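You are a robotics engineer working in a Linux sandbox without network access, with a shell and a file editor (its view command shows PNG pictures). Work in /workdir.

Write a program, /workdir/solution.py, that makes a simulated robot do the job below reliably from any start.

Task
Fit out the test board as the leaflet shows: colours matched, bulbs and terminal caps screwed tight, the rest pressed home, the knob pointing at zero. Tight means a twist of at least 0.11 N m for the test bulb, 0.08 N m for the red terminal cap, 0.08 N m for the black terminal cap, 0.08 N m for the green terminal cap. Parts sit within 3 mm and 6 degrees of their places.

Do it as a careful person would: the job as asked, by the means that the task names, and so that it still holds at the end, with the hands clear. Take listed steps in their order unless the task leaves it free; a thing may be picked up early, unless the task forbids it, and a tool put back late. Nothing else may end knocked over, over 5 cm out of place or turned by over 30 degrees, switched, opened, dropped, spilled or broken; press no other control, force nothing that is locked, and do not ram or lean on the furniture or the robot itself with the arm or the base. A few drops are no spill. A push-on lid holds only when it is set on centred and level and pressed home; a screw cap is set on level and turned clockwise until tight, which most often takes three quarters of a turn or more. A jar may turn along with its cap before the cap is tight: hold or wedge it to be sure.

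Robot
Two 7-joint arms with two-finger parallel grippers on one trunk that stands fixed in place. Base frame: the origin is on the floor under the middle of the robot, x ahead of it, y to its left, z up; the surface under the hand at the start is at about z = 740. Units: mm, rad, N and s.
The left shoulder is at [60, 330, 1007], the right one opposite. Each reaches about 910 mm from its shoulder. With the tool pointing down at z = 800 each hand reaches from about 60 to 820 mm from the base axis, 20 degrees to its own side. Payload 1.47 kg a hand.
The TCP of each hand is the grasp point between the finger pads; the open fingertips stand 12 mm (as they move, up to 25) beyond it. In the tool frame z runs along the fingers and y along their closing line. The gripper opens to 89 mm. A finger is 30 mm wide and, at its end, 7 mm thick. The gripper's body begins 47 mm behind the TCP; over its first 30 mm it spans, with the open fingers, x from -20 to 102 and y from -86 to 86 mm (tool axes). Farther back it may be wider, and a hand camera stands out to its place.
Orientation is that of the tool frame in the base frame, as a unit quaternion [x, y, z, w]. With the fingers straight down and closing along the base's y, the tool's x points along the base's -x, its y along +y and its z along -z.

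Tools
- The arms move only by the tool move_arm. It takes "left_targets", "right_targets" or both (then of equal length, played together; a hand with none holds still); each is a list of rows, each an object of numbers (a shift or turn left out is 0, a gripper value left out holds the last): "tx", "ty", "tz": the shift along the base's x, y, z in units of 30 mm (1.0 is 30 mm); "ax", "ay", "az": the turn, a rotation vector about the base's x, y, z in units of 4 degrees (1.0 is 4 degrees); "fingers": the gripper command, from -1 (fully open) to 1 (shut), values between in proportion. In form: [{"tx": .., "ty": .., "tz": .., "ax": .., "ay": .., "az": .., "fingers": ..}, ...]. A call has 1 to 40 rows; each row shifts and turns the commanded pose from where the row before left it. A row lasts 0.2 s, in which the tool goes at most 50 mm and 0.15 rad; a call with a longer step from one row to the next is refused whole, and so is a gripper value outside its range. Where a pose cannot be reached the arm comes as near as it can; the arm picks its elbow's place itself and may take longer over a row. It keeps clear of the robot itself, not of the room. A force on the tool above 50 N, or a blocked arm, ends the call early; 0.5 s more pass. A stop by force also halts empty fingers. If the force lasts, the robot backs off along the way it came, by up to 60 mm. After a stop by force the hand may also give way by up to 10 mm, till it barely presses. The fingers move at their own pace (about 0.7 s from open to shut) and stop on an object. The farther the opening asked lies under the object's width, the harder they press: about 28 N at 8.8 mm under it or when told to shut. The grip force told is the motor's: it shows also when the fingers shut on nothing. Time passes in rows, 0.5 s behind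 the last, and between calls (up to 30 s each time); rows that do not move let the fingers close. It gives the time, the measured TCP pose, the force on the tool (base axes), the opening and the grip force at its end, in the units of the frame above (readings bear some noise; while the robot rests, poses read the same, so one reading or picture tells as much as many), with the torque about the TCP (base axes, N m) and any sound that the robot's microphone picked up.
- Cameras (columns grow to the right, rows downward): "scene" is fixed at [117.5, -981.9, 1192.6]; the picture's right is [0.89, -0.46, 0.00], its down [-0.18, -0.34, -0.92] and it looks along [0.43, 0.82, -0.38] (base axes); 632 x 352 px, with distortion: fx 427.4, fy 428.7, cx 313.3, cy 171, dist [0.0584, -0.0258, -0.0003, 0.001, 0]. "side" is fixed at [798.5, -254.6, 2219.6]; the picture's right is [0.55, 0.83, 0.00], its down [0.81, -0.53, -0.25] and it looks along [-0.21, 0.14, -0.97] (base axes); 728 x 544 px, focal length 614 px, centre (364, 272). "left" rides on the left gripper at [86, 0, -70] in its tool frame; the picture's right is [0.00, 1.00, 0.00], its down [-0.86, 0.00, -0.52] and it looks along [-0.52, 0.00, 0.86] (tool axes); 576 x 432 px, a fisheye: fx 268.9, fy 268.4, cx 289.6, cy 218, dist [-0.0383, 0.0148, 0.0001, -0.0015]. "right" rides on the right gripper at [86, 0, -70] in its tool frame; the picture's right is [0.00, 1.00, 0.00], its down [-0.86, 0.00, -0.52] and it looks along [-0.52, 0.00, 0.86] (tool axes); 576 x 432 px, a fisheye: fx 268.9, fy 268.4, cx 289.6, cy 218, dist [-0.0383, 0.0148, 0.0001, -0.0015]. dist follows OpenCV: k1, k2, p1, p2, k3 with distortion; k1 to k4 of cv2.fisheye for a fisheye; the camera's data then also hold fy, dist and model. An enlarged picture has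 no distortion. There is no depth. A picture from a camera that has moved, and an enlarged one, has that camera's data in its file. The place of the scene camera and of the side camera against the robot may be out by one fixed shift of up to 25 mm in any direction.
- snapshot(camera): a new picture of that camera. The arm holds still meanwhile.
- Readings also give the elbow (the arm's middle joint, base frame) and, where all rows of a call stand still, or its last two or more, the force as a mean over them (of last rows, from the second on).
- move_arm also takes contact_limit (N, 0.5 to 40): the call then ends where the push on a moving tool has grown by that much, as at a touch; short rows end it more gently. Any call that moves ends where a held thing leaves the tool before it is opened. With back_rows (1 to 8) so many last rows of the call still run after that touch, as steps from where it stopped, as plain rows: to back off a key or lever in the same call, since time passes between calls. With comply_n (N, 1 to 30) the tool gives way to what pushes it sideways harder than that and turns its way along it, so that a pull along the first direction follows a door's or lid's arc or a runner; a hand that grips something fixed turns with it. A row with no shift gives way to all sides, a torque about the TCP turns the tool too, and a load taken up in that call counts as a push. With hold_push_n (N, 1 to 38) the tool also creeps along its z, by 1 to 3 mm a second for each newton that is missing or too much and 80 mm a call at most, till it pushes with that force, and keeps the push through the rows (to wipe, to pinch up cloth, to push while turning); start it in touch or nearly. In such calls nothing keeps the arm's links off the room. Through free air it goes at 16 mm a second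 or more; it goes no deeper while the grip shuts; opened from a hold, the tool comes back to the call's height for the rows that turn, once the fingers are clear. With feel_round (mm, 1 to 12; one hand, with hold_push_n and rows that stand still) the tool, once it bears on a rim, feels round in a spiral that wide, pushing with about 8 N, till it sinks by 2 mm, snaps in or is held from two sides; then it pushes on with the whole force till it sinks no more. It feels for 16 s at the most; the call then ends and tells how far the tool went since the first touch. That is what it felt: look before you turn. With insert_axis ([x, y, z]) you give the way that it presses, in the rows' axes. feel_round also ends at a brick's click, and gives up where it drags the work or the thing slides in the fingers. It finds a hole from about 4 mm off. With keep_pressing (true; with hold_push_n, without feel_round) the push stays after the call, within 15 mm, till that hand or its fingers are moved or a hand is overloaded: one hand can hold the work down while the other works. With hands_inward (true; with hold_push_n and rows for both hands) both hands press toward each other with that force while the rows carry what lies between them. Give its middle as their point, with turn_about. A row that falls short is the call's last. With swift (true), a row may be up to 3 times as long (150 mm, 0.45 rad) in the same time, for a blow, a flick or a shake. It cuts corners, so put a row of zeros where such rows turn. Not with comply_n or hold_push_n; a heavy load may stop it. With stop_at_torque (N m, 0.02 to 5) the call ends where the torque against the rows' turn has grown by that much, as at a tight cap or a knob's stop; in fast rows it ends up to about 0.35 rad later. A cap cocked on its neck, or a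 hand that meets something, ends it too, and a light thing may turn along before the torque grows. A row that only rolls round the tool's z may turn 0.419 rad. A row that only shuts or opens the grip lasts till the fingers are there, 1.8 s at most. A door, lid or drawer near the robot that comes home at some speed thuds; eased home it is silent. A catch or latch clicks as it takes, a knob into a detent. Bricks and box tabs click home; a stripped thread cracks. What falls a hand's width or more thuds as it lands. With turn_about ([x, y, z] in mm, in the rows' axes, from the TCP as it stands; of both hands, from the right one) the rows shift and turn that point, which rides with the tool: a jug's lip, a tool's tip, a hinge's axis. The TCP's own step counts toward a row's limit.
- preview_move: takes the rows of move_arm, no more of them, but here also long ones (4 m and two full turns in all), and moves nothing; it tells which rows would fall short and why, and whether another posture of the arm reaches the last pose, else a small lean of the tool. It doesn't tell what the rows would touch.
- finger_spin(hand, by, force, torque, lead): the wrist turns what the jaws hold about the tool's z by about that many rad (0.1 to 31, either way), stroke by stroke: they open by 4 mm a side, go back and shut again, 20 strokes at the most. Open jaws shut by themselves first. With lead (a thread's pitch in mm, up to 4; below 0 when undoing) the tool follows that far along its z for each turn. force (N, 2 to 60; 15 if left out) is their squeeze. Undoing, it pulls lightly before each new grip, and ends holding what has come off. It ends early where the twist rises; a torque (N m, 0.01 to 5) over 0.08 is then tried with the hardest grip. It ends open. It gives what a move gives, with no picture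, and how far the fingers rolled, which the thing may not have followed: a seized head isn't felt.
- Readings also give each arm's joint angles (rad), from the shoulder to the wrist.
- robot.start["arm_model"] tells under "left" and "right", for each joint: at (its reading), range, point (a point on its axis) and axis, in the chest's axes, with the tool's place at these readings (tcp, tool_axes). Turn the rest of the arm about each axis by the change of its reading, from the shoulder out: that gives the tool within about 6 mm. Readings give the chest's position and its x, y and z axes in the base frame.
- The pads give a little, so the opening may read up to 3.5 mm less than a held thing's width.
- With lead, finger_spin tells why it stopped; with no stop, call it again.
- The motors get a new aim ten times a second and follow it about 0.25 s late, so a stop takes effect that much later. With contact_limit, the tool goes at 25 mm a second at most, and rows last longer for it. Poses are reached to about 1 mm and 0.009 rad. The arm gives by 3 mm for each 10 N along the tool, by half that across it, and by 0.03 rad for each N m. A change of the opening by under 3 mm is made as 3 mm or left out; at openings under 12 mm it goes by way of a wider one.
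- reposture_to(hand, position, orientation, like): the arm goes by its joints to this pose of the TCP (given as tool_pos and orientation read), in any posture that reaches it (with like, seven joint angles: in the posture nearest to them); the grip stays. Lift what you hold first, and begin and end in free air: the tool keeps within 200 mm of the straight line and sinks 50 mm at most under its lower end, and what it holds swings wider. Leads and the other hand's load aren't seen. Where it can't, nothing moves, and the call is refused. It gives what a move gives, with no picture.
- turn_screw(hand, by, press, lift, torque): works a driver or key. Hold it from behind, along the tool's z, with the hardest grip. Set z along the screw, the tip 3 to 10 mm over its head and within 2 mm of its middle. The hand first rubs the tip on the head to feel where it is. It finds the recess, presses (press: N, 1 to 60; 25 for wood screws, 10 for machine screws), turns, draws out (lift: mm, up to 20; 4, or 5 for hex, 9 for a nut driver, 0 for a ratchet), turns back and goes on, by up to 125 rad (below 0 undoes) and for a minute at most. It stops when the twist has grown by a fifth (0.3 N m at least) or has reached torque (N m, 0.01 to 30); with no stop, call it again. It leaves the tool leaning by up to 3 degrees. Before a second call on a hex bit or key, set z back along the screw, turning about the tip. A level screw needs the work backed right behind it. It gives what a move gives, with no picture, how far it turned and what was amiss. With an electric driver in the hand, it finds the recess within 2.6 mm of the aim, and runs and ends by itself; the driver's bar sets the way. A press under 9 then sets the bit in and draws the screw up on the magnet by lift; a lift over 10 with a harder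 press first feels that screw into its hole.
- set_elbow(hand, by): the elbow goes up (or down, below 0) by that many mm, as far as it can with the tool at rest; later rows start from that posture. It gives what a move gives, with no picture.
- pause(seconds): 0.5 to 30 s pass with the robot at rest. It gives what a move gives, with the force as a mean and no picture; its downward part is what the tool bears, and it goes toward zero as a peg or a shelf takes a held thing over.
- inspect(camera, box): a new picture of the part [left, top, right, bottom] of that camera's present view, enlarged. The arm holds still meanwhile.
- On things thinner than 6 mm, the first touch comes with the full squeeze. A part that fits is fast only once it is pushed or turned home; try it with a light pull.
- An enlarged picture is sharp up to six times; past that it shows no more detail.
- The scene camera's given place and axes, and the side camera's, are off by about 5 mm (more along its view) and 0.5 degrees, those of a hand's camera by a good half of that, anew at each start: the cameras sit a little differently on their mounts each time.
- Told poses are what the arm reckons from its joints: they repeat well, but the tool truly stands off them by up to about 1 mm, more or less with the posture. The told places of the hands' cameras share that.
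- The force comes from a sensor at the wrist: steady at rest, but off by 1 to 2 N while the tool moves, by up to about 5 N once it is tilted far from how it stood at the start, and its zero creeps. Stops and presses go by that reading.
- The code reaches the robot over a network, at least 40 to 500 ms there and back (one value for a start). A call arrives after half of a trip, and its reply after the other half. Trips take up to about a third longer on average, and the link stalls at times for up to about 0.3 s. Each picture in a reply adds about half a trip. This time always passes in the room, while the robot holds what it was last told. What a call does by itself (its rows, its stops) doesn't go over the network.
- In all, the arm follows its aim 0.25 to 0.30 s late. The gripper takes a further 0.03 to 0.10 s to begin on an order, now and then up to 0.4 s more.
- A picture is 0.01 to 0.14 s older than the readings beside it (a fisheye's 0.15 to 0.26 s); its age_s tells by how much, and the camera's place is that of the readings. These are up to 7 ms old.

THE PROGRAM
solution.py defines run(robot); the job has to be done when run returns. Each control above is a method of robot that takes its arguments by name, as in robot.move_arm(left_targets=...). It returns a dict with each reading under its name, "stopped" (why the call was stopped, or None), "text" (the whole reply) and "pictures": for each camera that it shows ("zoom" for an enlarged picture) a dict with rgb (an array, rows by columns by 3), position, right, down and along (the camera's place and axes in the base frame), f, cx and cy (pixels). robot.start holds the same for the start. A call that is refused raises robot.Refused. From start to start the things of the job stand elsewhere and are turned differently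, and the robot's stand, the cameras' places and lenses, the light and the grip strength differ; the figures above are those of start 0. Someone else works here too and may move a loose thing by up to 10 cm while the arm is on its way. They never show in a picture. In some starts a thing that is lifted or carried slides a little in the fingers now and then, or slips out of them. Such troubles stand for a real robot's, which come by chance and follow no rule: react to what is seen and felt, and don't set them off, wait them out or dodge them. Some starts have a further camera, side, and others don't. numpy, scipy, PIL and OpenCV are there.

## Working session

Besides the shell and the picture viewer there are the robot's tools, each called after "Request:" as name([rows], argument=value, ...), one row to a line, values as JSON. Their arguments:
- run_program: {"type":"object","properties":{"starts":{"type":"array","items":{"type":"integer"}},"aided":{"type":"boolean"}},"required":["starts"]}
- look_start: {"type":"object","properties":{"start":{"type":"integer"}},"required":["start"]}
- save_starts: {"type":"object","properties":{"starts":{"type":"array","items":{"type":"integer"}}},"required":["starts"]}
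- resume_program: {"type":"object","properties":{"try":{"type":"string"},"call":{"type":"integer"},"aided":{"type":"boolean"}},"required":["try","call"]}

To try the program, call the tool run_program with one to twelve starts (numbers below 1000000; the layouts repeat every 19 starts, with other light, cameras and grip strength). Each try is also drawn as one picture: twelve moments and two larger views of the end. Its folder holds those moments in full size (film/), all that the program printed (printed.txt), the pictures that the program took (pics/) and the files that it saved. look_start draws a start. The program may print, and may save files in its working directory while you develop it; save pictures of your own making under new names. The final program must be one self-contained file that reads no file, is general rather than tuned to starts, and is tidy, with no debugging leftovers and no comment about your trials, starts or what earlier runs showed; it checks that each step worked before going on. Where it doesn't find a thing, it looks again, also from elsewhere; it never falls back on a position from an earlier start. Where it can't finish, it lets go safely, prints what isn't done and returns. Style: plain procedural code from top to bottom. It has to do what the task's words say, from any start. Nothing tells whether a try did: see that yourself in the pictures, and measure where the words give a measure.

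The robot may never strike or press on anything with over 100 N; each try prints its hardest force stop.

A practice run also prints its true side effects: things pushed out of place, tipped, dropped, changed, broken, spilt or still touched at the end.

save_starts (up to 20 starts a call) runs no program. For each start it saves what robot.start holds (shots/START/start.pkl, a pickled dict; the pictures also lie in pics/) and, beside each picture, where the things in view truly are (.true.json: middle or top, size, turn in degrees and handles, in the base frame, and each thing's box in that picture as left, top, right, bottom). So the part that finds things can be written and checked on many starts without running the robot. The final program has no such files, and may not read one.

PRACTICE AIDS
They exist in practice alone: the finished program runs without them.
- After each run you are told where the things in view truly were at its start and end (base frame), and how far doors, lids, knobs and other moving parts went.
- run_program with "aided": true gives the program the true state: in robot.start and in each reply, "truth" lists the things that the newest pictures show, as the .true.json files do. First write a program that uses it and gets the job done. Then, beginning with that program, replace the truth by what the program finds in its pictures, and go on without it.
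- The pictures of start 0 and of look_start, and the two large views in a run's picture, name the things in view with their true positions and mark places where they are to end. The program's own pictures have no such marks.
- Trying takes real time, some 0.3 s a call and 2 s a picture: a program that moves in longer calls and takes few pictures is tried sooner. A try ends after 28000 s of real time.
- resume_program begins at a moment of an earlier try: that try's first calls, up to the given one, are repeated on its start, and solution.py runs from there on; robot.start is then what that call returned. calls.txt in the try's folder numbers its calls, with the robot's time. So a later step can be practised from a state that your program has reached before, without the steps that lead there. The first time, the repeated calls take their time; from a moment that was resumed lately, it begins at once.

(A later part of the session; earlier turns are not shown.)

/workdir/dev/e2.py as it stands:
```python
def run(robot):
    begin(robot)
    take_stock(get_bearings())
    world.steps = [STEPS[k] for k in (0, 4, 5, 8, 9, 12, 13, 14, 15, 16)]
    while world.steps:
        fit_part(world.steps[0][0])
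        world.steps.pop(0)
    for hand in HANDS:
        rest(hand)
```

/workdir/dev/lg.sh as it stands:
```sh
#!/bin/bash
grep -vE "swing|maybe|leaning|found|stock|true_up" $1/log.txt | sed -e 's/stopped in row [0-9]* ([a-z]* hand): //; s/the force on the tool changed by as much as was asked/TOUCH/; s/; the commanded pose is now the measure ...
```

Request:
run_program(starts=[0,2,5])

```text
start 0: the program ran to its end; ended at 1364 s after 561 calls; force stops 0; side effects: none; picture: runs/015_start0/film.png
truly, at the start (base frame, mm): test bulb middle [682.0, 314.0, 759.0], turned 134.0 degrees; test bulb middle [727.0, 92.0, 759.0], turned 22.0 degrees; fuse carrier middle [353.0, -230.0, 752.0], turned 28.0 degrees; fuse carrier middle [809.0, -402.0, 752.0], turned -63.0 degrees; black capacitor middle [352.0, 219.0, 752.0], turned 66.0 degrees; shorting link middle [377.0, -90.0, 746.0], turned 131.0 degrees; yellow capacitor middle [750.0, 236.0, 753.0], turned -98.0 degrees; shorting link middle [383.0, 406.0, 746.0], turned 158.0 degrees; blue capacitor middle [312.0, 41.0, 755.0], turned 123.0 degrees; shorting link middle [584.0, 431.0, 746.0], turned 65.0 degrees; red capacitor middle [533.0, 172.0, 756.0], turned 55.0 degrees; shorting link middle [512.0, 399.0, 746.0], turned 169.0 degrees; regulator knob middle [403.0, -356.0, 749.0], turned -16.0 degrees; orange lens middle [678.0, -295.0, 748.0], turned -98.0 degrees; green lens middle [505.0, -600.0, 748.0], turned -159.0 degrees; red terminal cap middle [533.0, -312.0, 749.0], turned 167.0 degrees
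truly, at the end (base frame, mm): test bulb middle [682.0, 314.0, 759.0], turned 134.0 degrees; test bulb middle [727.0, 92.0, 759.0], turned 22.0 degrees; fuse carrier middle [597.0, -145.0, 796.0], turned 90.0 degrees; fuse carrier middle [809.0, -402.0, 752.0], turned -63.0 degrees; black capacitor middle [531.0, 94.0, 805.0], turned 90.0 degrees; shorting link middle [466.0, 37.0, 793.0], turned -90.0 degrees; yellow capacitor middle [529.0, 36.0, 807.0], turned 90.0 degrees; shorting link middle [383.0, 406.0, 746.0], turned 158.0 degrees; blue capacitor middle [312.0, 41.0, 755.0], turned 123.0 degrees; shorting link middle [447.0, 93.0, 793.0], turned 90.0 degrees; red capacitor middle [533.0, 172.0, 756.0], turned 55.0 degrees; shorting link middle [512.0, 399.0, 746.0], turned 169.0 degrees; regulator knob middle [517.0, -149.0, 786.0], turned -90.0 degrees; orange lens middle [366.0, -17.0, 748.0], turned -48.0 degrees; green lens middle [499.0, -211.0, 783.0], turned -94.0 degrees; red terminal cap middle [451.0, -127.0, 791.0], turned -156.0 degrees
Setback: the orange lens is not home
Setback: the orange lens could not be gripped
Setback: the orange lens could not be gripped
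Setback: the orange lens did not go in
Setback: too little of the orange lens is left to take hold of
Setback: too little of the orange lens is left to take hold of
Setback: the orange lens did not go in
Setback: the orange lens did not go in
Setback: too little of the orange lens is left to take hold of
cpu 73

start 2: the program ran to its end; ended at 1303 s after 709 calls; force stops 0; side effects: tb terminal green is still touched; picture: runs/015_start2/film.png
truly, at the start (base frame, mm): test bulb middle [674.0, 181.0, 759.0], turned 100.0 degrees; test bulb middle [634.0, 134.0, 759.0], turned 165.0 degrees; fuse carrier middle [639.0, -200.0, 752.0], turned -176.0 degrees; fuse carrier middle [678.0, -336.0, 752.0], turned 30.0 degrees; black capacitor middle [338.0, 50.0, 752.0], turned -125.0 degrees; shorting link middle [295.0, 348.0, 746.0], turned 68.0 degrees; yellow capacitor middle [532.0, 100.0, 753.0], turned 68.0 degrees; shorting link middle [670.0, 354.0, 746.0], turned -30.0 degrees; blue capacitor middle [323.0, -30.0, 755.0], turned -160.0 degrees; shorting link middle [293.0, -240.0, 746.0], turned -26.0 degrees; red capacitor middle [664.0, 40.0, 756.0], turned 143.0 degrees; shorting link middle [646.0, -42.0, 746.0], turned -165.0 degrees; regulator knob middle [379.0, -356.0, 749.0], turned -111.0 degrees; orange lens middle [737.0, -464.0, 748.0], turned 165.0 degrees; green lens middle [400.0, -501.0, 748.0], turned 86.0 degrees; red terminal cap middle [431.0, -308.0, 749.0], turned 144.0 degrees
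truly, at the end (base frame, mm): test bulb middle [674.0, 181.0, 759.0], turned 100.0 degrees; test bulb middle [634.0, 134.0, 759.0], turned 165.0 degrees; fuse carrier middle [548.0, -195.0, 796.0], turned 90.0 degrees; fuse carrier middle [678.0, -336.0, 752.0], turned 30.0 degrees; black capacitor middle [481.0, 43.0, 805.0], turned -90.0 degrees; shorting link middle [295.0, 348.0, 746.0], turned 68.0 degrees; yellow capacitor middle [309.0, 93.0, 753.0], turned 60.0 degrees; shorting link middle [397.0, 43.0, 793.0], turned 90.0 degrees; blue capacitor middle [323.0, -30.0, 755.0], turned -160.0 degrees; shorting link middle [416.0, -13.0, 793.0], turned 90.0 degrees; red capacitor middle [664.0, 40.0, 756.0], turned 143.0 degrees; shorting link middle [646.0, -42.0, 746.0], turned -165.0 degrees; regulator knob middle [467.0, -199.0, 786.0], turned -90.0 degrees; orange lens middle [487.0, -261.0, 783.0], turned 161.0 degrees; green lens middle [400.0, -501.0, 748.0], turned 86.0 degrees; red terminal cap middle [431.0, -308.0, 749.0], turned 144.0 degrees
Setback: the yellow capacitor did not go in
Setback: the yellow capacitor did not go in
Setback: the yellow capacitor did not go in
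Setback: the yellow capacitor did not go in
Setback: the yellow capacitor did not go in
Setback: the yellow capacitor did not go in
Setback: the yellow capacitor did not go in
Setback: the yellow capacitor did not go in
Setback: the yellow capacitor did not go in
Setback: there is no place to lay the green lens
Setback: there is no place to lay the green lens
Setback: there is no place to lay the green lens
Setback: there is no place to lay the green lens
Setback: there is no place to lay the green lens
Setback: there is no place to lay the green lens
Setback: there is no place to lay the green lens
Setback: there is no place to lay the green lens
Setback: there is no place to lay the green lens
Setback: there is no place to lay the green lens
Setback: there is no place to lay the green lens
Setback: there is no place to lay the green lens
Setback: there is no place to lay the green lens
Setback: there is no place to lay the green lens
Setback: there is no place to lay the green lens
Setback: there is no place to lay the green lens
Setback: there is no place to lay the green lens
Setback: there is no place to lay the green lens
Setback: there is no place to lay the green lens
Setback: there is no place to lay the green lens
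Setback: there is no place to lay the green lens
Setback: there is no place to lay the green lens
Setback: there is no place to lay the green lens
Setback: there is no place to lay the green lens
Setback: there is no place to lay the green lens
Setback: there is no place to lay the green lens
Setback: there is no place to lay the green lens
cpu 81

start 5: the program ran to its end; ended at 965 s after 506 calls; force stops 0; side effects: none; picture: runs/015_start5/film.png
truly, at the start (base frame, mm): test bulb middle [701.0, 327.0, 759.0], turned 106.0 degrees; test bulb middle [612.0, 217.0, 759.0], turned 49.0 degrees; fuse carrier middle [585.0, -514.0, 752.0], turned 58.0 degrees; fuse carrier middle [344.0, -332.0, 752.0], turned 151.0 degrees; black capacitor middle [740.0, 197.0, 752.0], turned -163.0 degrees; shorting link middle [360.0, 101.0, 746.0], turned 61.0 degrees; yellow capacitor middle [683.0, 418.0, 753.0], turned -89.0 degrees; shorting link middle [416.0, 216.0, 746.0], turned -34.0 degrees; blue capacitor middle [363.0, 13.0, 755.0], turned 95.0 degrees; shorting link middle [392.0, 478.0, 746.0], turned -146.0 degrees; red capacitor middle [526.0, 497.0, 756.0], turned 111.0 degrees; shorting link middle [342.0, 388.0, 746.0], turned 121.0 degrees; regulator knob middle [484.0, -317.0, 749.0], turned 73.0 degrees; orange lens middle [360.0, -89.0, 748.0], turned -173.0 degrees; green lens middle [573.0, -239.0, 748.0], turned -157.0 degrees; red terminal cap middle [347.0, -252.0, 749.0], turned 175.0 degrees
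truly, at the end (base frame, mm): test bulb middle [701.0, 327.0, 759.0], turned 106.0 degrees; test bulb middle [612.0, 217.0, 759.0], turned 49.0 degrees; fuse carrier middle [585.0, -514.0, 752.0], turned 58.0 degrees; fuse carrier middle [597.0, -95.0, 796.0], turned 90.0 degrees; black capacitor middle [529.0, 142.0, 806.0], turned 90.0 degrees; shorting link middle [447.0, 143.0, 793.0], turned -90.0 degrees; yellow capacitor middle [530.0, 86.0, 807.0], turned 90.0 degrees; shorting link middle [416.0, 216.0, 746.0], turned -34.0 degrees; blue capacitor middle [363.0, 13.0, 755.0], turned 95.0 degrees; shorting link middle [392.0, 478.0, 746.0], turned -146.0 degrees; red capacitor middle [526.0, 497.0, 756.0], turned 111.0 degrees; shorting link middle [466.0, 87.0, 793.0], turned 90.0 degrees; regulator knob middle [517.0, -99.0, 786.0], turned -89.0 degrees; orange lens middle [537.0, -161.0, 783.0], turned 160.0 degrees; green lens middle [499.0, -161.0, 783.0], turned 175.0 degrees; red terminal cap middle [451.0, -77.0, 791.0], turned 176.0 degrees
Setback: the yellow capacitor could not be gripped
Setback: the yellow capacitor did not go in
cpu 48
```

```bash
cd /workdir && dev/lg.sh runs/015_start5 | grep -v "{cl5}" | sed 's/ T \[[^]]*\]//' | cut -c1-150 | head -230
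```

```text
[50 64] table 290.00 988.00 -606.00 594.00 leaflet [ 687.59 -276. 702.69 148. ] racks [array([512., 333., 280., 158.]), array([ 602., -338., 76., 120.
[72 104] table 294.00 994.00 -606.00 594.00 leaflet [ 690.76 -274. 704.71 144. ] racks [array([514., 330., 280., 160.]), array([ 606., -335., 76., 122
[72 104] PICK fuse left side [ 342.89 -332.25 751.69] cost 12.27 z [ 0.27 -0.14 -0.95] w 54.00 72.00
[76 135] hover fuse fit 0.96 1.41 moved [0.19 0.68 0.04] [-0.08 -0.04 -0.26]
[79 143] PASS fuse left side
[84 150] grip fuse left 2 fit 0.86 foot moved [0.09 0.21 0.01] turned [0.06 0.28 0.13] 
[90 160] grip fuse right 2 fit 1.08 foot moved [0.4 0.53 0.37] turned [-0.06 0.68 0.08] 
[90 160] SET fuse right [596.93 -94.78 789.75] cost 0.23
[92 163] grip fuse right 1 fit 1.34 foot moved [-0.38 0.11 0.42] turned [ 0.22 1.34 -0.06] 
[93 166] over [-0.16 0.82 13.58]
[94 168] sink 1.50 [-0.3 -0.1 -2.3] F [0.1 0.3 0.1] []
[95 169] sink 1.50 [-0.1 -0.2 -2.8] F [ 0.5 -0.4 0.5] []
[96 170] sink 1.50 [ 0.3 -0.2 -3.9] F [ 0.8 -0.2 2.3] []
[97 171] sink 1.50 [ 0.3 0. -4.6] F [-0.2 -0.4 3.1] []
[98 172] sink 1.50 [ 0.4 -0.1 -5.4] F [-0.7 -0.6 4.7] []
[99 174] sink 1.50 [ 0.3 -0.1 -7.2] F [0.8 0. 3.9] []
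[100 175] sink 1.50 [ 0.5 0. -7.6] F [-0.9 -0.8 5.3] []
[101 176] sink 1.50 [ 0.3 -0.3 -7.7] F [-0.2 -0.3 6.6] []
[102 177] sink 1.50 [ 0.4 -0.2 -8.2] F [-1.3 -1.1 9.1] []
[103 178] sink 1.50 [ 0.5 -0.3 -8.8] F [-2.1 -1.3 10.9] []
[104 180] sink 1.50 [ 0.7 -0.3 -9.2] F [-3. -1.8 12.3] []
[105 181] sink 1.50 [ 0.6 -0.5 -9.4] F [-2. -1.4 13.7] []
[106 182] right {} [597. -93.9 827.7] F [0.6, -0.7, 9.2] w 42.00 heard: snap
[106 182] sink 1.50 [ 0.7 -0.1 -13. ] F [ 0.3 -0.5 9.5] ['snap']
[107 183] eased [ 0.7 -0.2 -13.1] F [2.8 0.7 5. ] ['snap']
[111 192] touch at -1.11 ['snap']
[114 195] seated fuse 0.81 [0.06 0.39 1.45] [ 0.01 0.44 -0.1 ]
[114 195] PICK black capacitor left side [740.13 197.03 751.91] cost 19.14 z [ 0.07 -0.2 -0.98] w 24.97 36.97
[117 198] hover black capacitor fit 1.15 1.22 moved [-0.53 0.13 0.02] [-167.43 -50.69 -0.81]
[120 206] PASS black capacitor left side
[127 214] grip black capacitor left 2 fit 0.73 foot moved [-0.05 0.45 0.23] turned [ 0.89 -0.55 0.73] 
[133 225] grip black capacitor right 2 fit 0.96 foot moved [0.68 0.4 0.52] turned [ 0.16 0.41 -0.73] 
[133 225] SET black capacitor right [530.95 143.23 785.85] cost 0.37
[136 230] grip black capacitor right 1 fit 0.80 foot moved [-0.11 -0.26 -0.1 ] turned [0.09 0.3 0.04] 
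[137 234] over [ 0.56 -0.6 10.35]
[138 235] sink 1.50 [ 0.4 0.4 -1. ] F [0.1 0.1 0.2] []
[139 236] sink 1.50 [ 0.3 0.7 -1.6] F [1.6 0.4 1.8] []
[140 238] sink 1.50 [ 0.5 0.7 -2.1] F [ 0.4 -0.6 4.1] []
[141 239] sink 1.50 [ 0.3 0.7 -2.4] F [ 1. -0.1 4.6] []
[142 240] sink 1.50 [ 0.6 1.1 -3.1] F [-0.5 -1.6 7.1] []
[143 241] sink 1.50 [ 0.5 0.9 -3.4] F [ 0. -0.3 8.2] []
[144 242] sink 1.50 [ 0.5 1. -3.6] F [-0.5 -0.7 9.8] []
[145 244] sink 1.50 [ 0.5 0.9 -3.7] F [-1. -1.2 11.2] []
[146 245] sink 1.50 [ 0.5 1. -3.8] F [-1.5 -1.9 12.6] []
[147 246] sink 1.50 [ 0.5 1.2 -5. ] F [-2. -2.3 13.8] []
[148 247] sink 1.50 [ 0.3 1.2 -5. ] F [-0.9 -1.7 14.8] []
[149 248] sink 1.30 [ 0.4 1.2 -5.1] F [-1.9 -2.7 17.3] []
[150 250] eased [ 0.3 1.1 -5.1] F [ 1. 0.1 10.5] []
[151 267] right {push15, feel4} [530.8 142.4 838.6] F [1.7, 7.9, 4.9] w 24.90 went: [-0.4, -0.3, -1.0]
[151 267] felt [0.48 0.77 4.27] []
[152 267] grip black capacitor right 1 fit 0.65 foot moved [-0.51 -0.33 -0.69] turned [ 0.16 -1.12 0.05] 
[156 275] touch at 2.99 []
[157 276] sink 3.00 [-1.3 -0.8 0.1] F [0. 0.6 3. ] []
[158 277] sink 3.00 [-2.1 -1. 0.1] F [0.4 0.4 6.4] []
[159 278] sink 3.00 [-2.5 -1.7 -0.1] F [0.2 0.5 9.4] []
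[160 280] sink 3.00 [-3.7 -1.9 -0.1] F [ 0.1 0.7 12.4] []
[161 281] sink 3.00 [-4.5 -2.4 -0.1] F [ 0.1 0.8 15.8] []
[162 282] sink 3.00 [-5. -2.7 -0.2] F [-0.2 0.4 19.2] []
[163 283] sink 3.00 [-6. -3.4 -0.8] F [-0.8 0.7 22. ] []
[164 284] sink 3.00 [-6.2 -3.9 -3.2] F [ 1. 1.2 21.5] []
[165 286] sink 3.00 [-6.2 -4.2 -3.3] F [ 3. 3.7 23.8] []
[166 287] sink 3.00 [-6.2 -4.3 -3.3] F [ 2.8 3.2 27.3] []
[167 288] sink 3.00 [-6.2 -4.4 -3.4] F [ 3. 2.9 29.3] []
[168 289] sink 3.00 [-6.1 -4.7 -3.6] F [ 3.3 3.7 32.8] []
[169 291] right {} [525. 138.6 857.2] F [0.6, -0.9, 0.5] w 0.00 stops so far: 1 | the arm was blocked
[169 291] sink 3.00 [-6.4 -5.4 -3.3] F [ 0.1 -1.3 0.7] []
[170 292] right {} [524.9 138.8 857.1] F [0.8, 0.5, 2.7] w 0.00 stops so far: 1
[170 292] sink 3.00 [-6.5 -5.2 -3.4] F [0.3 0.1 2.9] []
[171 294] right {} [524.1 138.6 857. ] F [0.7, 0.2, 6.4] w 0.00 stops so far: 1
[171 294] sink 3.00 [-7.3 -5.4 -3.5] F [ 0.2 -0.2 6.6] []
[172 295] right {} [524.1 138.4 856.9] F [1.1, 0.5, 9.1] w 0.00 stops so far: 1
[172 295] sink 3.00 [-7.3 -5.6 -3.6] F [0.6 0.1 9.3] []
[173 296] right {} [524.3 138.4 856.9] F [0.6, 0.9, 7.3] w 0.00 stops so far: 1
[173 296] eased [-7.1 -5.6 -3.6] F [0.1 0.5 7.5] []
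[173 296] pressed -0.61 []
[174 298] right {} [522.9 135.7 890.2] F [0.3, -0.1, -0.8] w 0.00 stops so far: 1
[175 299] right {} [524.3 139. 896.4] F [0.3, -0.1, -0.6] w 0.00 stops so far: 1
[176 300] right {} [524.3 139. 896.5] F [0.3, -0.1, -0.4] w 60.00 stops so far: 1
[177 300] seated black capacitor 0.62 [-0.65 -0.15 2.94] [ 2.66 -3.63 -0.1 ]
[177 300] PICK yellow capacitor left side [683.29 409.35 753.61] cost 14.23 z [-0. 0. -1.] w 27.00 41.00
[178 302] left {} [ 362.8 542.3 1007.4] F [0.0, 0.1, 0.5] w 40.90 stops so far: 1
[179 304] > reposture_to left {} [684.4 397.5 836.9] F [0.0, 0.2, 0.6] w 40.90 stops so far: 1
[180 304] hover yellow capacitor fit 1.01 1.05 moved [-0.38 -0.61 0.04] [ -2.88 145.28 1.77]
[181 306] left {} [683.9 397.7 836.7] F [0.0, -0.2, 0.5] w 31.50 stops so far: 1
[183 311] left {} [682.8 396.5 774.9] F [-0.1, 0.4, 0.5] w 31.50 stops so far: 1
[184 313] left {} [683.2 395. 840.4] F [0.1, 0.0, 0.5] w 31.50 stops so far: 1
[184 313] SETBACK the yellow capacitor could not be gripped
[185 314] left {} [683.1 395.1 840.1] F [0.0, 0.0, 0.5] w 88.70 stops so far: 1
[186 317] > reposture_to left {} [616.8 341.5 972.8] F [-0.7, 0.5, 0.2] w 88.70 stops so far: 1
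[188 319] left {} [616.8 458.8 977.7] F [-0.5, 1.6, 0.4] w 88.70 stops so far: 1
[190 321] left {} [678. 399.3 991. ] F [0.1, 0.2, 0.3] w 88.70 stops so far: 1
[191 321] PICK yellow capacitor left side [683.33 418.34 753.33] cost 10.62 z [ 0. -0. -1.] w 27.00 39.00
[192 325] left {} [678. 399.2 991.1] F [0.1, 0.2, 0.2] w 39.10 stops so far: 1
[193 327] > reposture_to left {} [683.6 429.9 834.4] F [0.0, 0.2, 0.9] w 39.10 stops so far: 1
[194 327] hover yellow capacitor fit 1.10 1.17 moved [ 0.31 -0.04 0.27] [-0.45 3.96 0.65]
[196 333] left {} [683.5 430.1 769.5] F [-0.1, 0.2, 0.8] w 26.80 stops so far: 1
[197 335] left {} [682.8 430.3 829.3] F [-0.1, 0.3, -0.1] w 26.80 stops so far: 1
[197 335] PASS yellow capacitor left side
[198 338] > reposture_to right {} [ 443. -201.6 952. ] F [0.3, 0.1, -0.8] w 60.00 stops so far: 1
[199 340] > reposture_to right {} [ 363.8 -541.5 1007.2] F [0.5, 0.2, -0.5] w 60.00 stops so far: 1
[200 343] > reposture_to left {} [429.6 5.2 932.4] F [0.3, 0.9, 0.1] w 26.80 stops so far: 1
[201 345] right {} [ 362.7 -542. 1007. ] F [0.4, 0.4, -0.7] w 45.20 stops so far: 1
[202 347] > reposture_to right {} [ 429.4 -92.2 1007.9] F [0.3, 0.0, -0.8] w 45.20 stops so far: 1
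[204 347] grip yellow capacitor left 2 fit 0.85 foot moved [-1.47 0.28 0.4 ] turned [-28.96 0.26 0.28] 
[206 355] right {} [430. -37.2 950.3] F [0.0, 0.0, -0.3] w 26.80 stops so far: 1
[207 356] left {} [430.1 5.3 932.4] F [0.3, 1.0, 0.0] w 46.40 stops so far: 1
[208 358] left {} [430.3 54.7 982. ] F [0.4, 0.9, 0.2] w 46.40 stops so far: 1
[210 358] grip yellow capacitor right 2 fit 0.94 foot moved [0.45 0.24 0.43] turned [ 0.21 0.39 18.95] 
[210 358] SET yellow capacitor right [530.94 87.23 785.85] cost 0.15
[211 362] > reposture_to left {} [ 362.3 542.6 1007.2] F [-0.4, 0.2, 0.6] w 46.40 stops so far: 1
[212 364] > reposture_to right {} [530.8 86.9 880.7] F [0.3, 0.3, -0.6] w 26.80 stops so far: 1
[213 364] grip yellow capacitor right 1 fit 0.98 foot moved [-0.32 0.13 -0.34] turned [-0.16 -0.28 -0.04] 
[214 367] over [-0.71 -0.05 10.52]
[215 369] right {} [530.4 86.3 846.1] F [0.4, 0.3, 0.3] w 26.80 stops so far: 1
[215 369] sink 1.50 [ 0.4 -0.1 -0.8] F [0. 0.1 0.9] []
[216 370] right {} [530.6 87.2 846.5] F [1.0, -0.1, 2.4] w 26.80 stops so far: 1
[216 370] sink 1.50 [ 0.6 0.8 -0.4] F [ 0.6 -0.3 3. ] []
[217 371] right {} [530.6 87.1 846.5] F [0.5, 0.1, 5.0] w 26.80 stops so far: 1
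[217 371] sink 1.50 [ 0.6 0.7 -0.4] F [ 0.1 -0.1 5.6] []
[218 372] right {} [530.6 87.2 846.4] F [-0.2, -1.2, 6.2] w 26.80 stops so far: 1
[218 372] sink 1.50 [ 0.6 0.8 -0.5] F [-0.6 -1.4 6.8] []
[219 373] right {} [530.7 87.1 846.4] F [-1.3, -1.4, 9.3] w 26.80 stops so far: 1
[219 373] sink 1.50 [ 0.7 0.7 -0.5] F [-1.7 -1.6 9.9] []
[220 375] right {} [530.6 87.2 845.6] F [-1.5, -1.3, 9.4] w 26.80 stops so far: 1
[220 375] sink 1.50 [ 0.6 0.8 -1.3] F [-1.9 -1.5 10. ] []
[221 376] right {} [530.4 87.2 845.6] F [-1.1, -1.1, 11.7] w 26.80 stops so far: 1
[221 376] sink 1.50 [ 0.4 0.8 -1.3] F [-1.5 -1.3 12.3] []
[222 377] right {} [530.4 87.2 845.6] F [-1.1, -1.5, 12.7] w 26.80 stops so far: 1
[222 377] sink 1.50 [ 0.4 0.8 -1.3] F [-1.5 -1.7 13.3] []
[223 378] right {} [530.4 87.2 845.6] F [-2.7, -2.7, 15.9] w 26.80 stops so far: 1
[223 378] sink 1.50 [ 0.4 0.8 -1.3] F [-3.1 -2.9 16.5] []
[224 380] right {} [530.5 87.3 845.5] F [-2.9, -3.2, 17.3] w 26.80 stops so far: 1
[224 380] sink 0.88 [ 0.5 0.9 -1.4] F [-3.3 -3.4 17.9] []
[225 381] right {} [530.3 87.3 845.5] F [0.9, 0.1, 10.5] w 26.80 stops so far: 1
[225 381] eased [ 0.3 0.9 -1.4] F [ 0.5 -0.1 11.1] []
[226 398] right {push15, feel4} [530.8 83.2 840.6] F [0.3, 7.7, 8.1] w 26.80 went: [0.2, -3.9, -4.8] | stops so far: 1
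[226 398] felt [ 0.61 -2.05 4.26] []
[227 398] grip yellow capacitor right 1 fit 1.01 foot moved [ 2.75 -0.15 -1.35] turned [ 0.03 3.19 -0.04] SLID
[228 400] right {} [531.1 75. 876.4] F [0.3, 0.5, -0.4] w 26.80 stops so far: 1
[229 401] right {} [531.1 83.3 886. ] F [0.2, 0.3, -0.6] w 26.80 stops so far: 1
[229 401] SETBACK the yellow capacitor did not go in
[230 403] > reposture_to right {} [429.4 -36. 950.1] F [0.5, 0.3, -0.9] w 26.80 stops so far: 1
[231 405] > reposture_to left {} [429.4 65.7 990.8] F [0.5, 1.2, 0.2] w 46.40 stops so far: 1
[233 405] grip yellow capacitor right 2 fit 0.86 foot moved [4.63 0.56 1.75] turned [-0.7 8.07 -0.13] SLID
[233 405] SET yellow capacitor right [530.94 87.23 785.85] cost 0.42
[234 409] > reposture_to left {} [ 363. 543. 1007.5] F [-0.1, 0.4, 0.4] w 46.40 stops so far: 1
[235 412] > reposture_to right {} [530.9 91.2 881.6] F [0.6, 0.3, -0.6] w 26.80 stops so far: 1
[236 412] grip yellow capacitor right 1 fit 0.98 foot moved [ 0.26 -0.16 -0.74] turned [ 0.32 0.32 -0.05] 
[237 415] over [ 0.43 -0.42 10.31]
[238 416] right {} [531.8 90.4 846.4] F [0.5, 0.4, -0.5] w 26.80 stops so far: 1
[238 416] sink 1.50 [ 0.1 0. -1.2] F [ 0. 0.1 -0.1] []
[239 417] right {} [532.2 90.4 846.2] F [1.2, 0.7, 0.9] w 26.80 stops so far: 1
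[239 417] sink 1.50 [ 0.5 0. -1.4] F [0.7 0.4 1.3] []
[240 418] right {} [532.3 90.8 845.2] F [0.6, 0.1, 2.6] w 26.80 stops so far: 1
[240 418] sink 1.50 [ 0.6 0.4 -2.4] F [ 0.1 -0.2 3. ] []
[241 420] right {} [532.2 90.8 844.7] F [-0.1, -0.3, 4.2] w 26.80 stops so far: 1
[241 420] sink 1.50 [ 0.5 0.4 -2.9] F [-0.6 -0.6 4.6] []
[242 421] right {} [531.8 90.9 844.2] F [0.6, -0.1, 5.2] w 26.80 stops so far: 1
[242 421] sink 1.50 [ 0.1 0.5 -3.4] F [ 0.1 -0.4 5.6] []
[243 422] right {} [532. 91.1 844.1] F [-1.3, -1.5, 7.7] w 26.80 stops so far: 1
[243 422] sink 1.50 [ 0.3 0.7 -3.5] F [-1.8 -1.8 8.1] []
[244 423] right {} [531.9 91. 844.1] F [-0.9, -1.2, 8.9] w 26.80 stops so far: 1
[244 423] sink 1.50 [ 0.2 0.6 -3.5] F [-1.4 -1.5 9.3] []
[245 425] right {} [532. 91. 842.8] F [-1.3, -0.7, 10.0] w 26.80 stops so far: 1
[245 425] sink 1.50 [ 0.3 0.6 -4.8] F [-1.8 -1. 10.4] []
[246 426] right {} [532. 91. 842.7] F [-1.7, -1.2, 11.5] w 26.80 stops so far: 1
[246 426] sink 1.50 [ 0.3 0.6 -4.9] F [-2.2 -1.5 11.9] []
[247 427] right {} [531.8 91. 842.4] F [-1.3, -1.3, 13.3] w 26.80 stops so far: 1
[247 427] sink 1.50 [ 0.1 0.6 -5.2] F [-1.8 -1.6 13.7] []
[248 428] right {} [531.8 91. 842.3] F [-1.8, -1.7, 15.0] w 26.80 stops so far: 1
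[248 428] sink 1.50 [ 0.1 0.6 -5.3] F [-2.3 -2. 15.4] []
[249 430] right {} [531.8 91. 841.9] F [-2.2, -2.0, 16.3] w 26.80 stops so far: 1
[249 430] sink 1.15 [ 0.1 0.6 -5.7] F [-2.7 -2.3 16.7] []
[250 431] right {} [531.9 91.1 841.8] F [-2.3, -2.1, 16.6] w 26.80 stops so far: 1
[250 431] sink 0.83 [ 0.2 0.7 -5.8] F [-2.8 -2.4 17. ] []
[251 432] right {} [531.7 91. 841.6] F [-1.2, -1.7, 17.1] w 26.80 stops so far: 1
[251 432] sink 0.75 [ 0. 0.6 -6. ] F [-1.7 -2. 17.5] []
[252 433] right {} [531.5 90.9 841.6] F [1.2, 0.5, 11.6] w 26.80 stops so far: 1
[252 433] eased [-0.2 0.5 -6. ] F [ 0.7 0.2 12. ] []
[253 433] grip yellow capacitor right 1 fit 0.74 foot moved [ 0.26 -0.16 -0.47] turned [ 0.37 0.52 -0.18] 
[254 435] right {} [531.4 90.9 841.5] F [0.4, 0.4, -0.3] w 44.50 stops so far: 1
[255 436] right {} [528.8 84.7 870.1] F [0.3, 0.3, -0.9] w 44.50 stops so far: 1
[256 438] right {} [528.8 84.7 870. ] F [0.6, 0.4, -0.7] w 0.00 stops so far: 1
[257 441] touch at 2.79 []
[258 442] right {} [529.9 87.4 864.4] F [0.8, 1.2, 3.4] w 0.00 stops so far: 1
[258 442] sink 3.00 [-1.3 -0.8 0.1] F [0.5 0.6 3.6] []
[259 444] right {} [529.9 87.3 864.3] F [0.8, 1.2, 6.8] w 0.00 stops so far: 1
[259 444] sink 3.00 [-1.3 -0.9 0. ] F [0.5 0.6 7. ] []
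[260 445] right {} [529.3 87. 864.3] F [1.3, 2.0, 9.8] w 0.00 stops so far: 1
[260 445] sink 3.00 [-1.9 -1.2 0. ] F [ 1. 1.4 10. ] []
[261 446] right {} [528.5 87. 864.3] F [1.3, 1.8, 12.8] w 0.00 stops so far: 1
[261 446] sink 3.00 [-2.7 -1.2 0. ] F [ 1. 1.2 13. ] []
[262 447] right {} [528.6 86.7 864.2] F [1.2, 2.0, 16.6] w 0.00 stops so far: 1
[262 447] sink 3.00 [-2.6 -1.5 -0.1] F [ 0.9 1.4 16.8] []
[263 448] right {} [527.3 85.7 861. ] F [2.0, 2.6, 15.6] w 0.00 heard: snap | stops so far: 1
[263 448] sink 3.00 [-3.9 -2.5 -3.3] F [ 1.7 2. 15.8] ['snap']
[264 450] right {} [528.1 86.3 861.2] F [1.4, 1.8, 12.1] w 0.00 stops so far: 1
[264 450] eased [-3.1 -1.9 -3.1] F [ 1.1 1.2 12.3] ['snap']
[264 450] pressed -0.31 ['snap']
[265 451] right {} [525. 82.4 890.2] F [0.4, 0.4, -0.7] w 0.00 stops so far: 1
[266 452] right {} [529. 86.3 900.9] F [0.5, 0.3, -0.8] w 0.00 stops so far: 1
[267 454] right {} [528.9 86.3 900.9] F [0.4, 0.3, -0.8] w 60.00 stops so far: 1
[268 454] seated yellow capacitor 1.16 [0.2 0.38 2.43] [ 1.37 -2.73 0.53]
[268 454] PICK link right side [359.52 100.55 745.85] cost 8.75 z [-0. 0. -1.] w 29.00 47.00
[269 455] right {} [528.9 86.3 900.9] F [0.5, 0.2, -0.8] w 47.10 stops so far: 1
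[270 458] right {} [364.8 110.2 831.5] F [0.4, 0.4, -0.4] w 47.10 stops so far: 1
[271 458] hover link fit 1.34 1.54 moved [ 0.28 -0.73 -0.05] [ 0.15 -0.13 -0.04]
[273 464] right {} [365.3 109.7 766.6] F [0.5, 0.5, -0.5] w 28.90 stops so far: 1
[274 466] right {} [364.9 109.7 826.6] F [0.4, 0.2, -0.8] w 28.90 stops so far: 1
[274 466] PASS link right side
[275 468] > reposture_to right {} [430. -19.8 925.2] F [0.4, -0.1, -0.7] w 28.90 stops so far: 1
[276 471] > reposture_to left {} [429.7 81.3 996.5] F [0.4, 1.4, 0.4] w 46.40 stops so far: 1
[278 471] grip link right 2 fit 1.01 foot moved [-0.21 0.45 0.79] turned [-0.05 -0.68 0.08] 
[280 478] left {} [430.1 26.8 941.2] F [1.0, 1.5, 0.3] w 28.90 stops so far: 1
[281 479] right {} [430.1 -19.4 925.2] F [0.4, -0.1, -0.4] w 48.80 stops so far: 1
[282 481] right {} [429.8 -68.9 974.3] F [0.3, 0.2, -0.7] w 48.80 stops so far: 1
[284 481] grip link left 2 fit 0.97 foot moved [0.37 0.86 0.31] turned [-0.67 0.98 -0.21] 
[284 481] SET link left [447.45 143.24 788.15] cost 0.23
[285 483] > reposture_to left {} [448.1 143.1 870.9] F [-0.1, 0.5, 0.4] w 28.90 stops so far: 1
[286 483] grip link left 1 fit 1.37 foot moved [ 0.05 -0.27 0.38] turned [ 0.14 0.6 -0. ] 
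[287 487] over [-0.54 0.3 13.3 ]
[288 488] left {} [447.2 143.5 837.1] F [-0.5, 0.6, 0.7] w 28.90 stops so far: 1
[288 488] sink 1.50 [ 0.1 -0.1 -2.1] F [-0.1 -0.1 0.2] []
[289 489] left {} [447.3 143.4 836.2] F [-0.6, 0.5, 0.7] w 28.90 stops so far: 1
[289 489] sink 1.50 [ 0.2 -0.2 -3. ] F [-0.2 -0.2 0.2] []
[290 490] left {} [447.4 143.4 834. ] F [-0.2, 0.4, 0.8] w 28.90 stops so far: 1
[290 490] sink 1.50 [ 0.3 -0.2 -5.2] F [ 0.2 -0.3 0.3] []
[291 491] left {} [447.3 143.3 833. ] F [-0.5, 0.4, 0.7] w 28.90 stops so far: 1
[291 491] sink 1.50 [ 0.2 -0.3 -6.2] F [-0.1 -0.3 0.2] []
[292 493] left {} [447.2 143.4 831.9] F [-0.3, 0.5, 0.5] w 28.90 stops so far: 1
```

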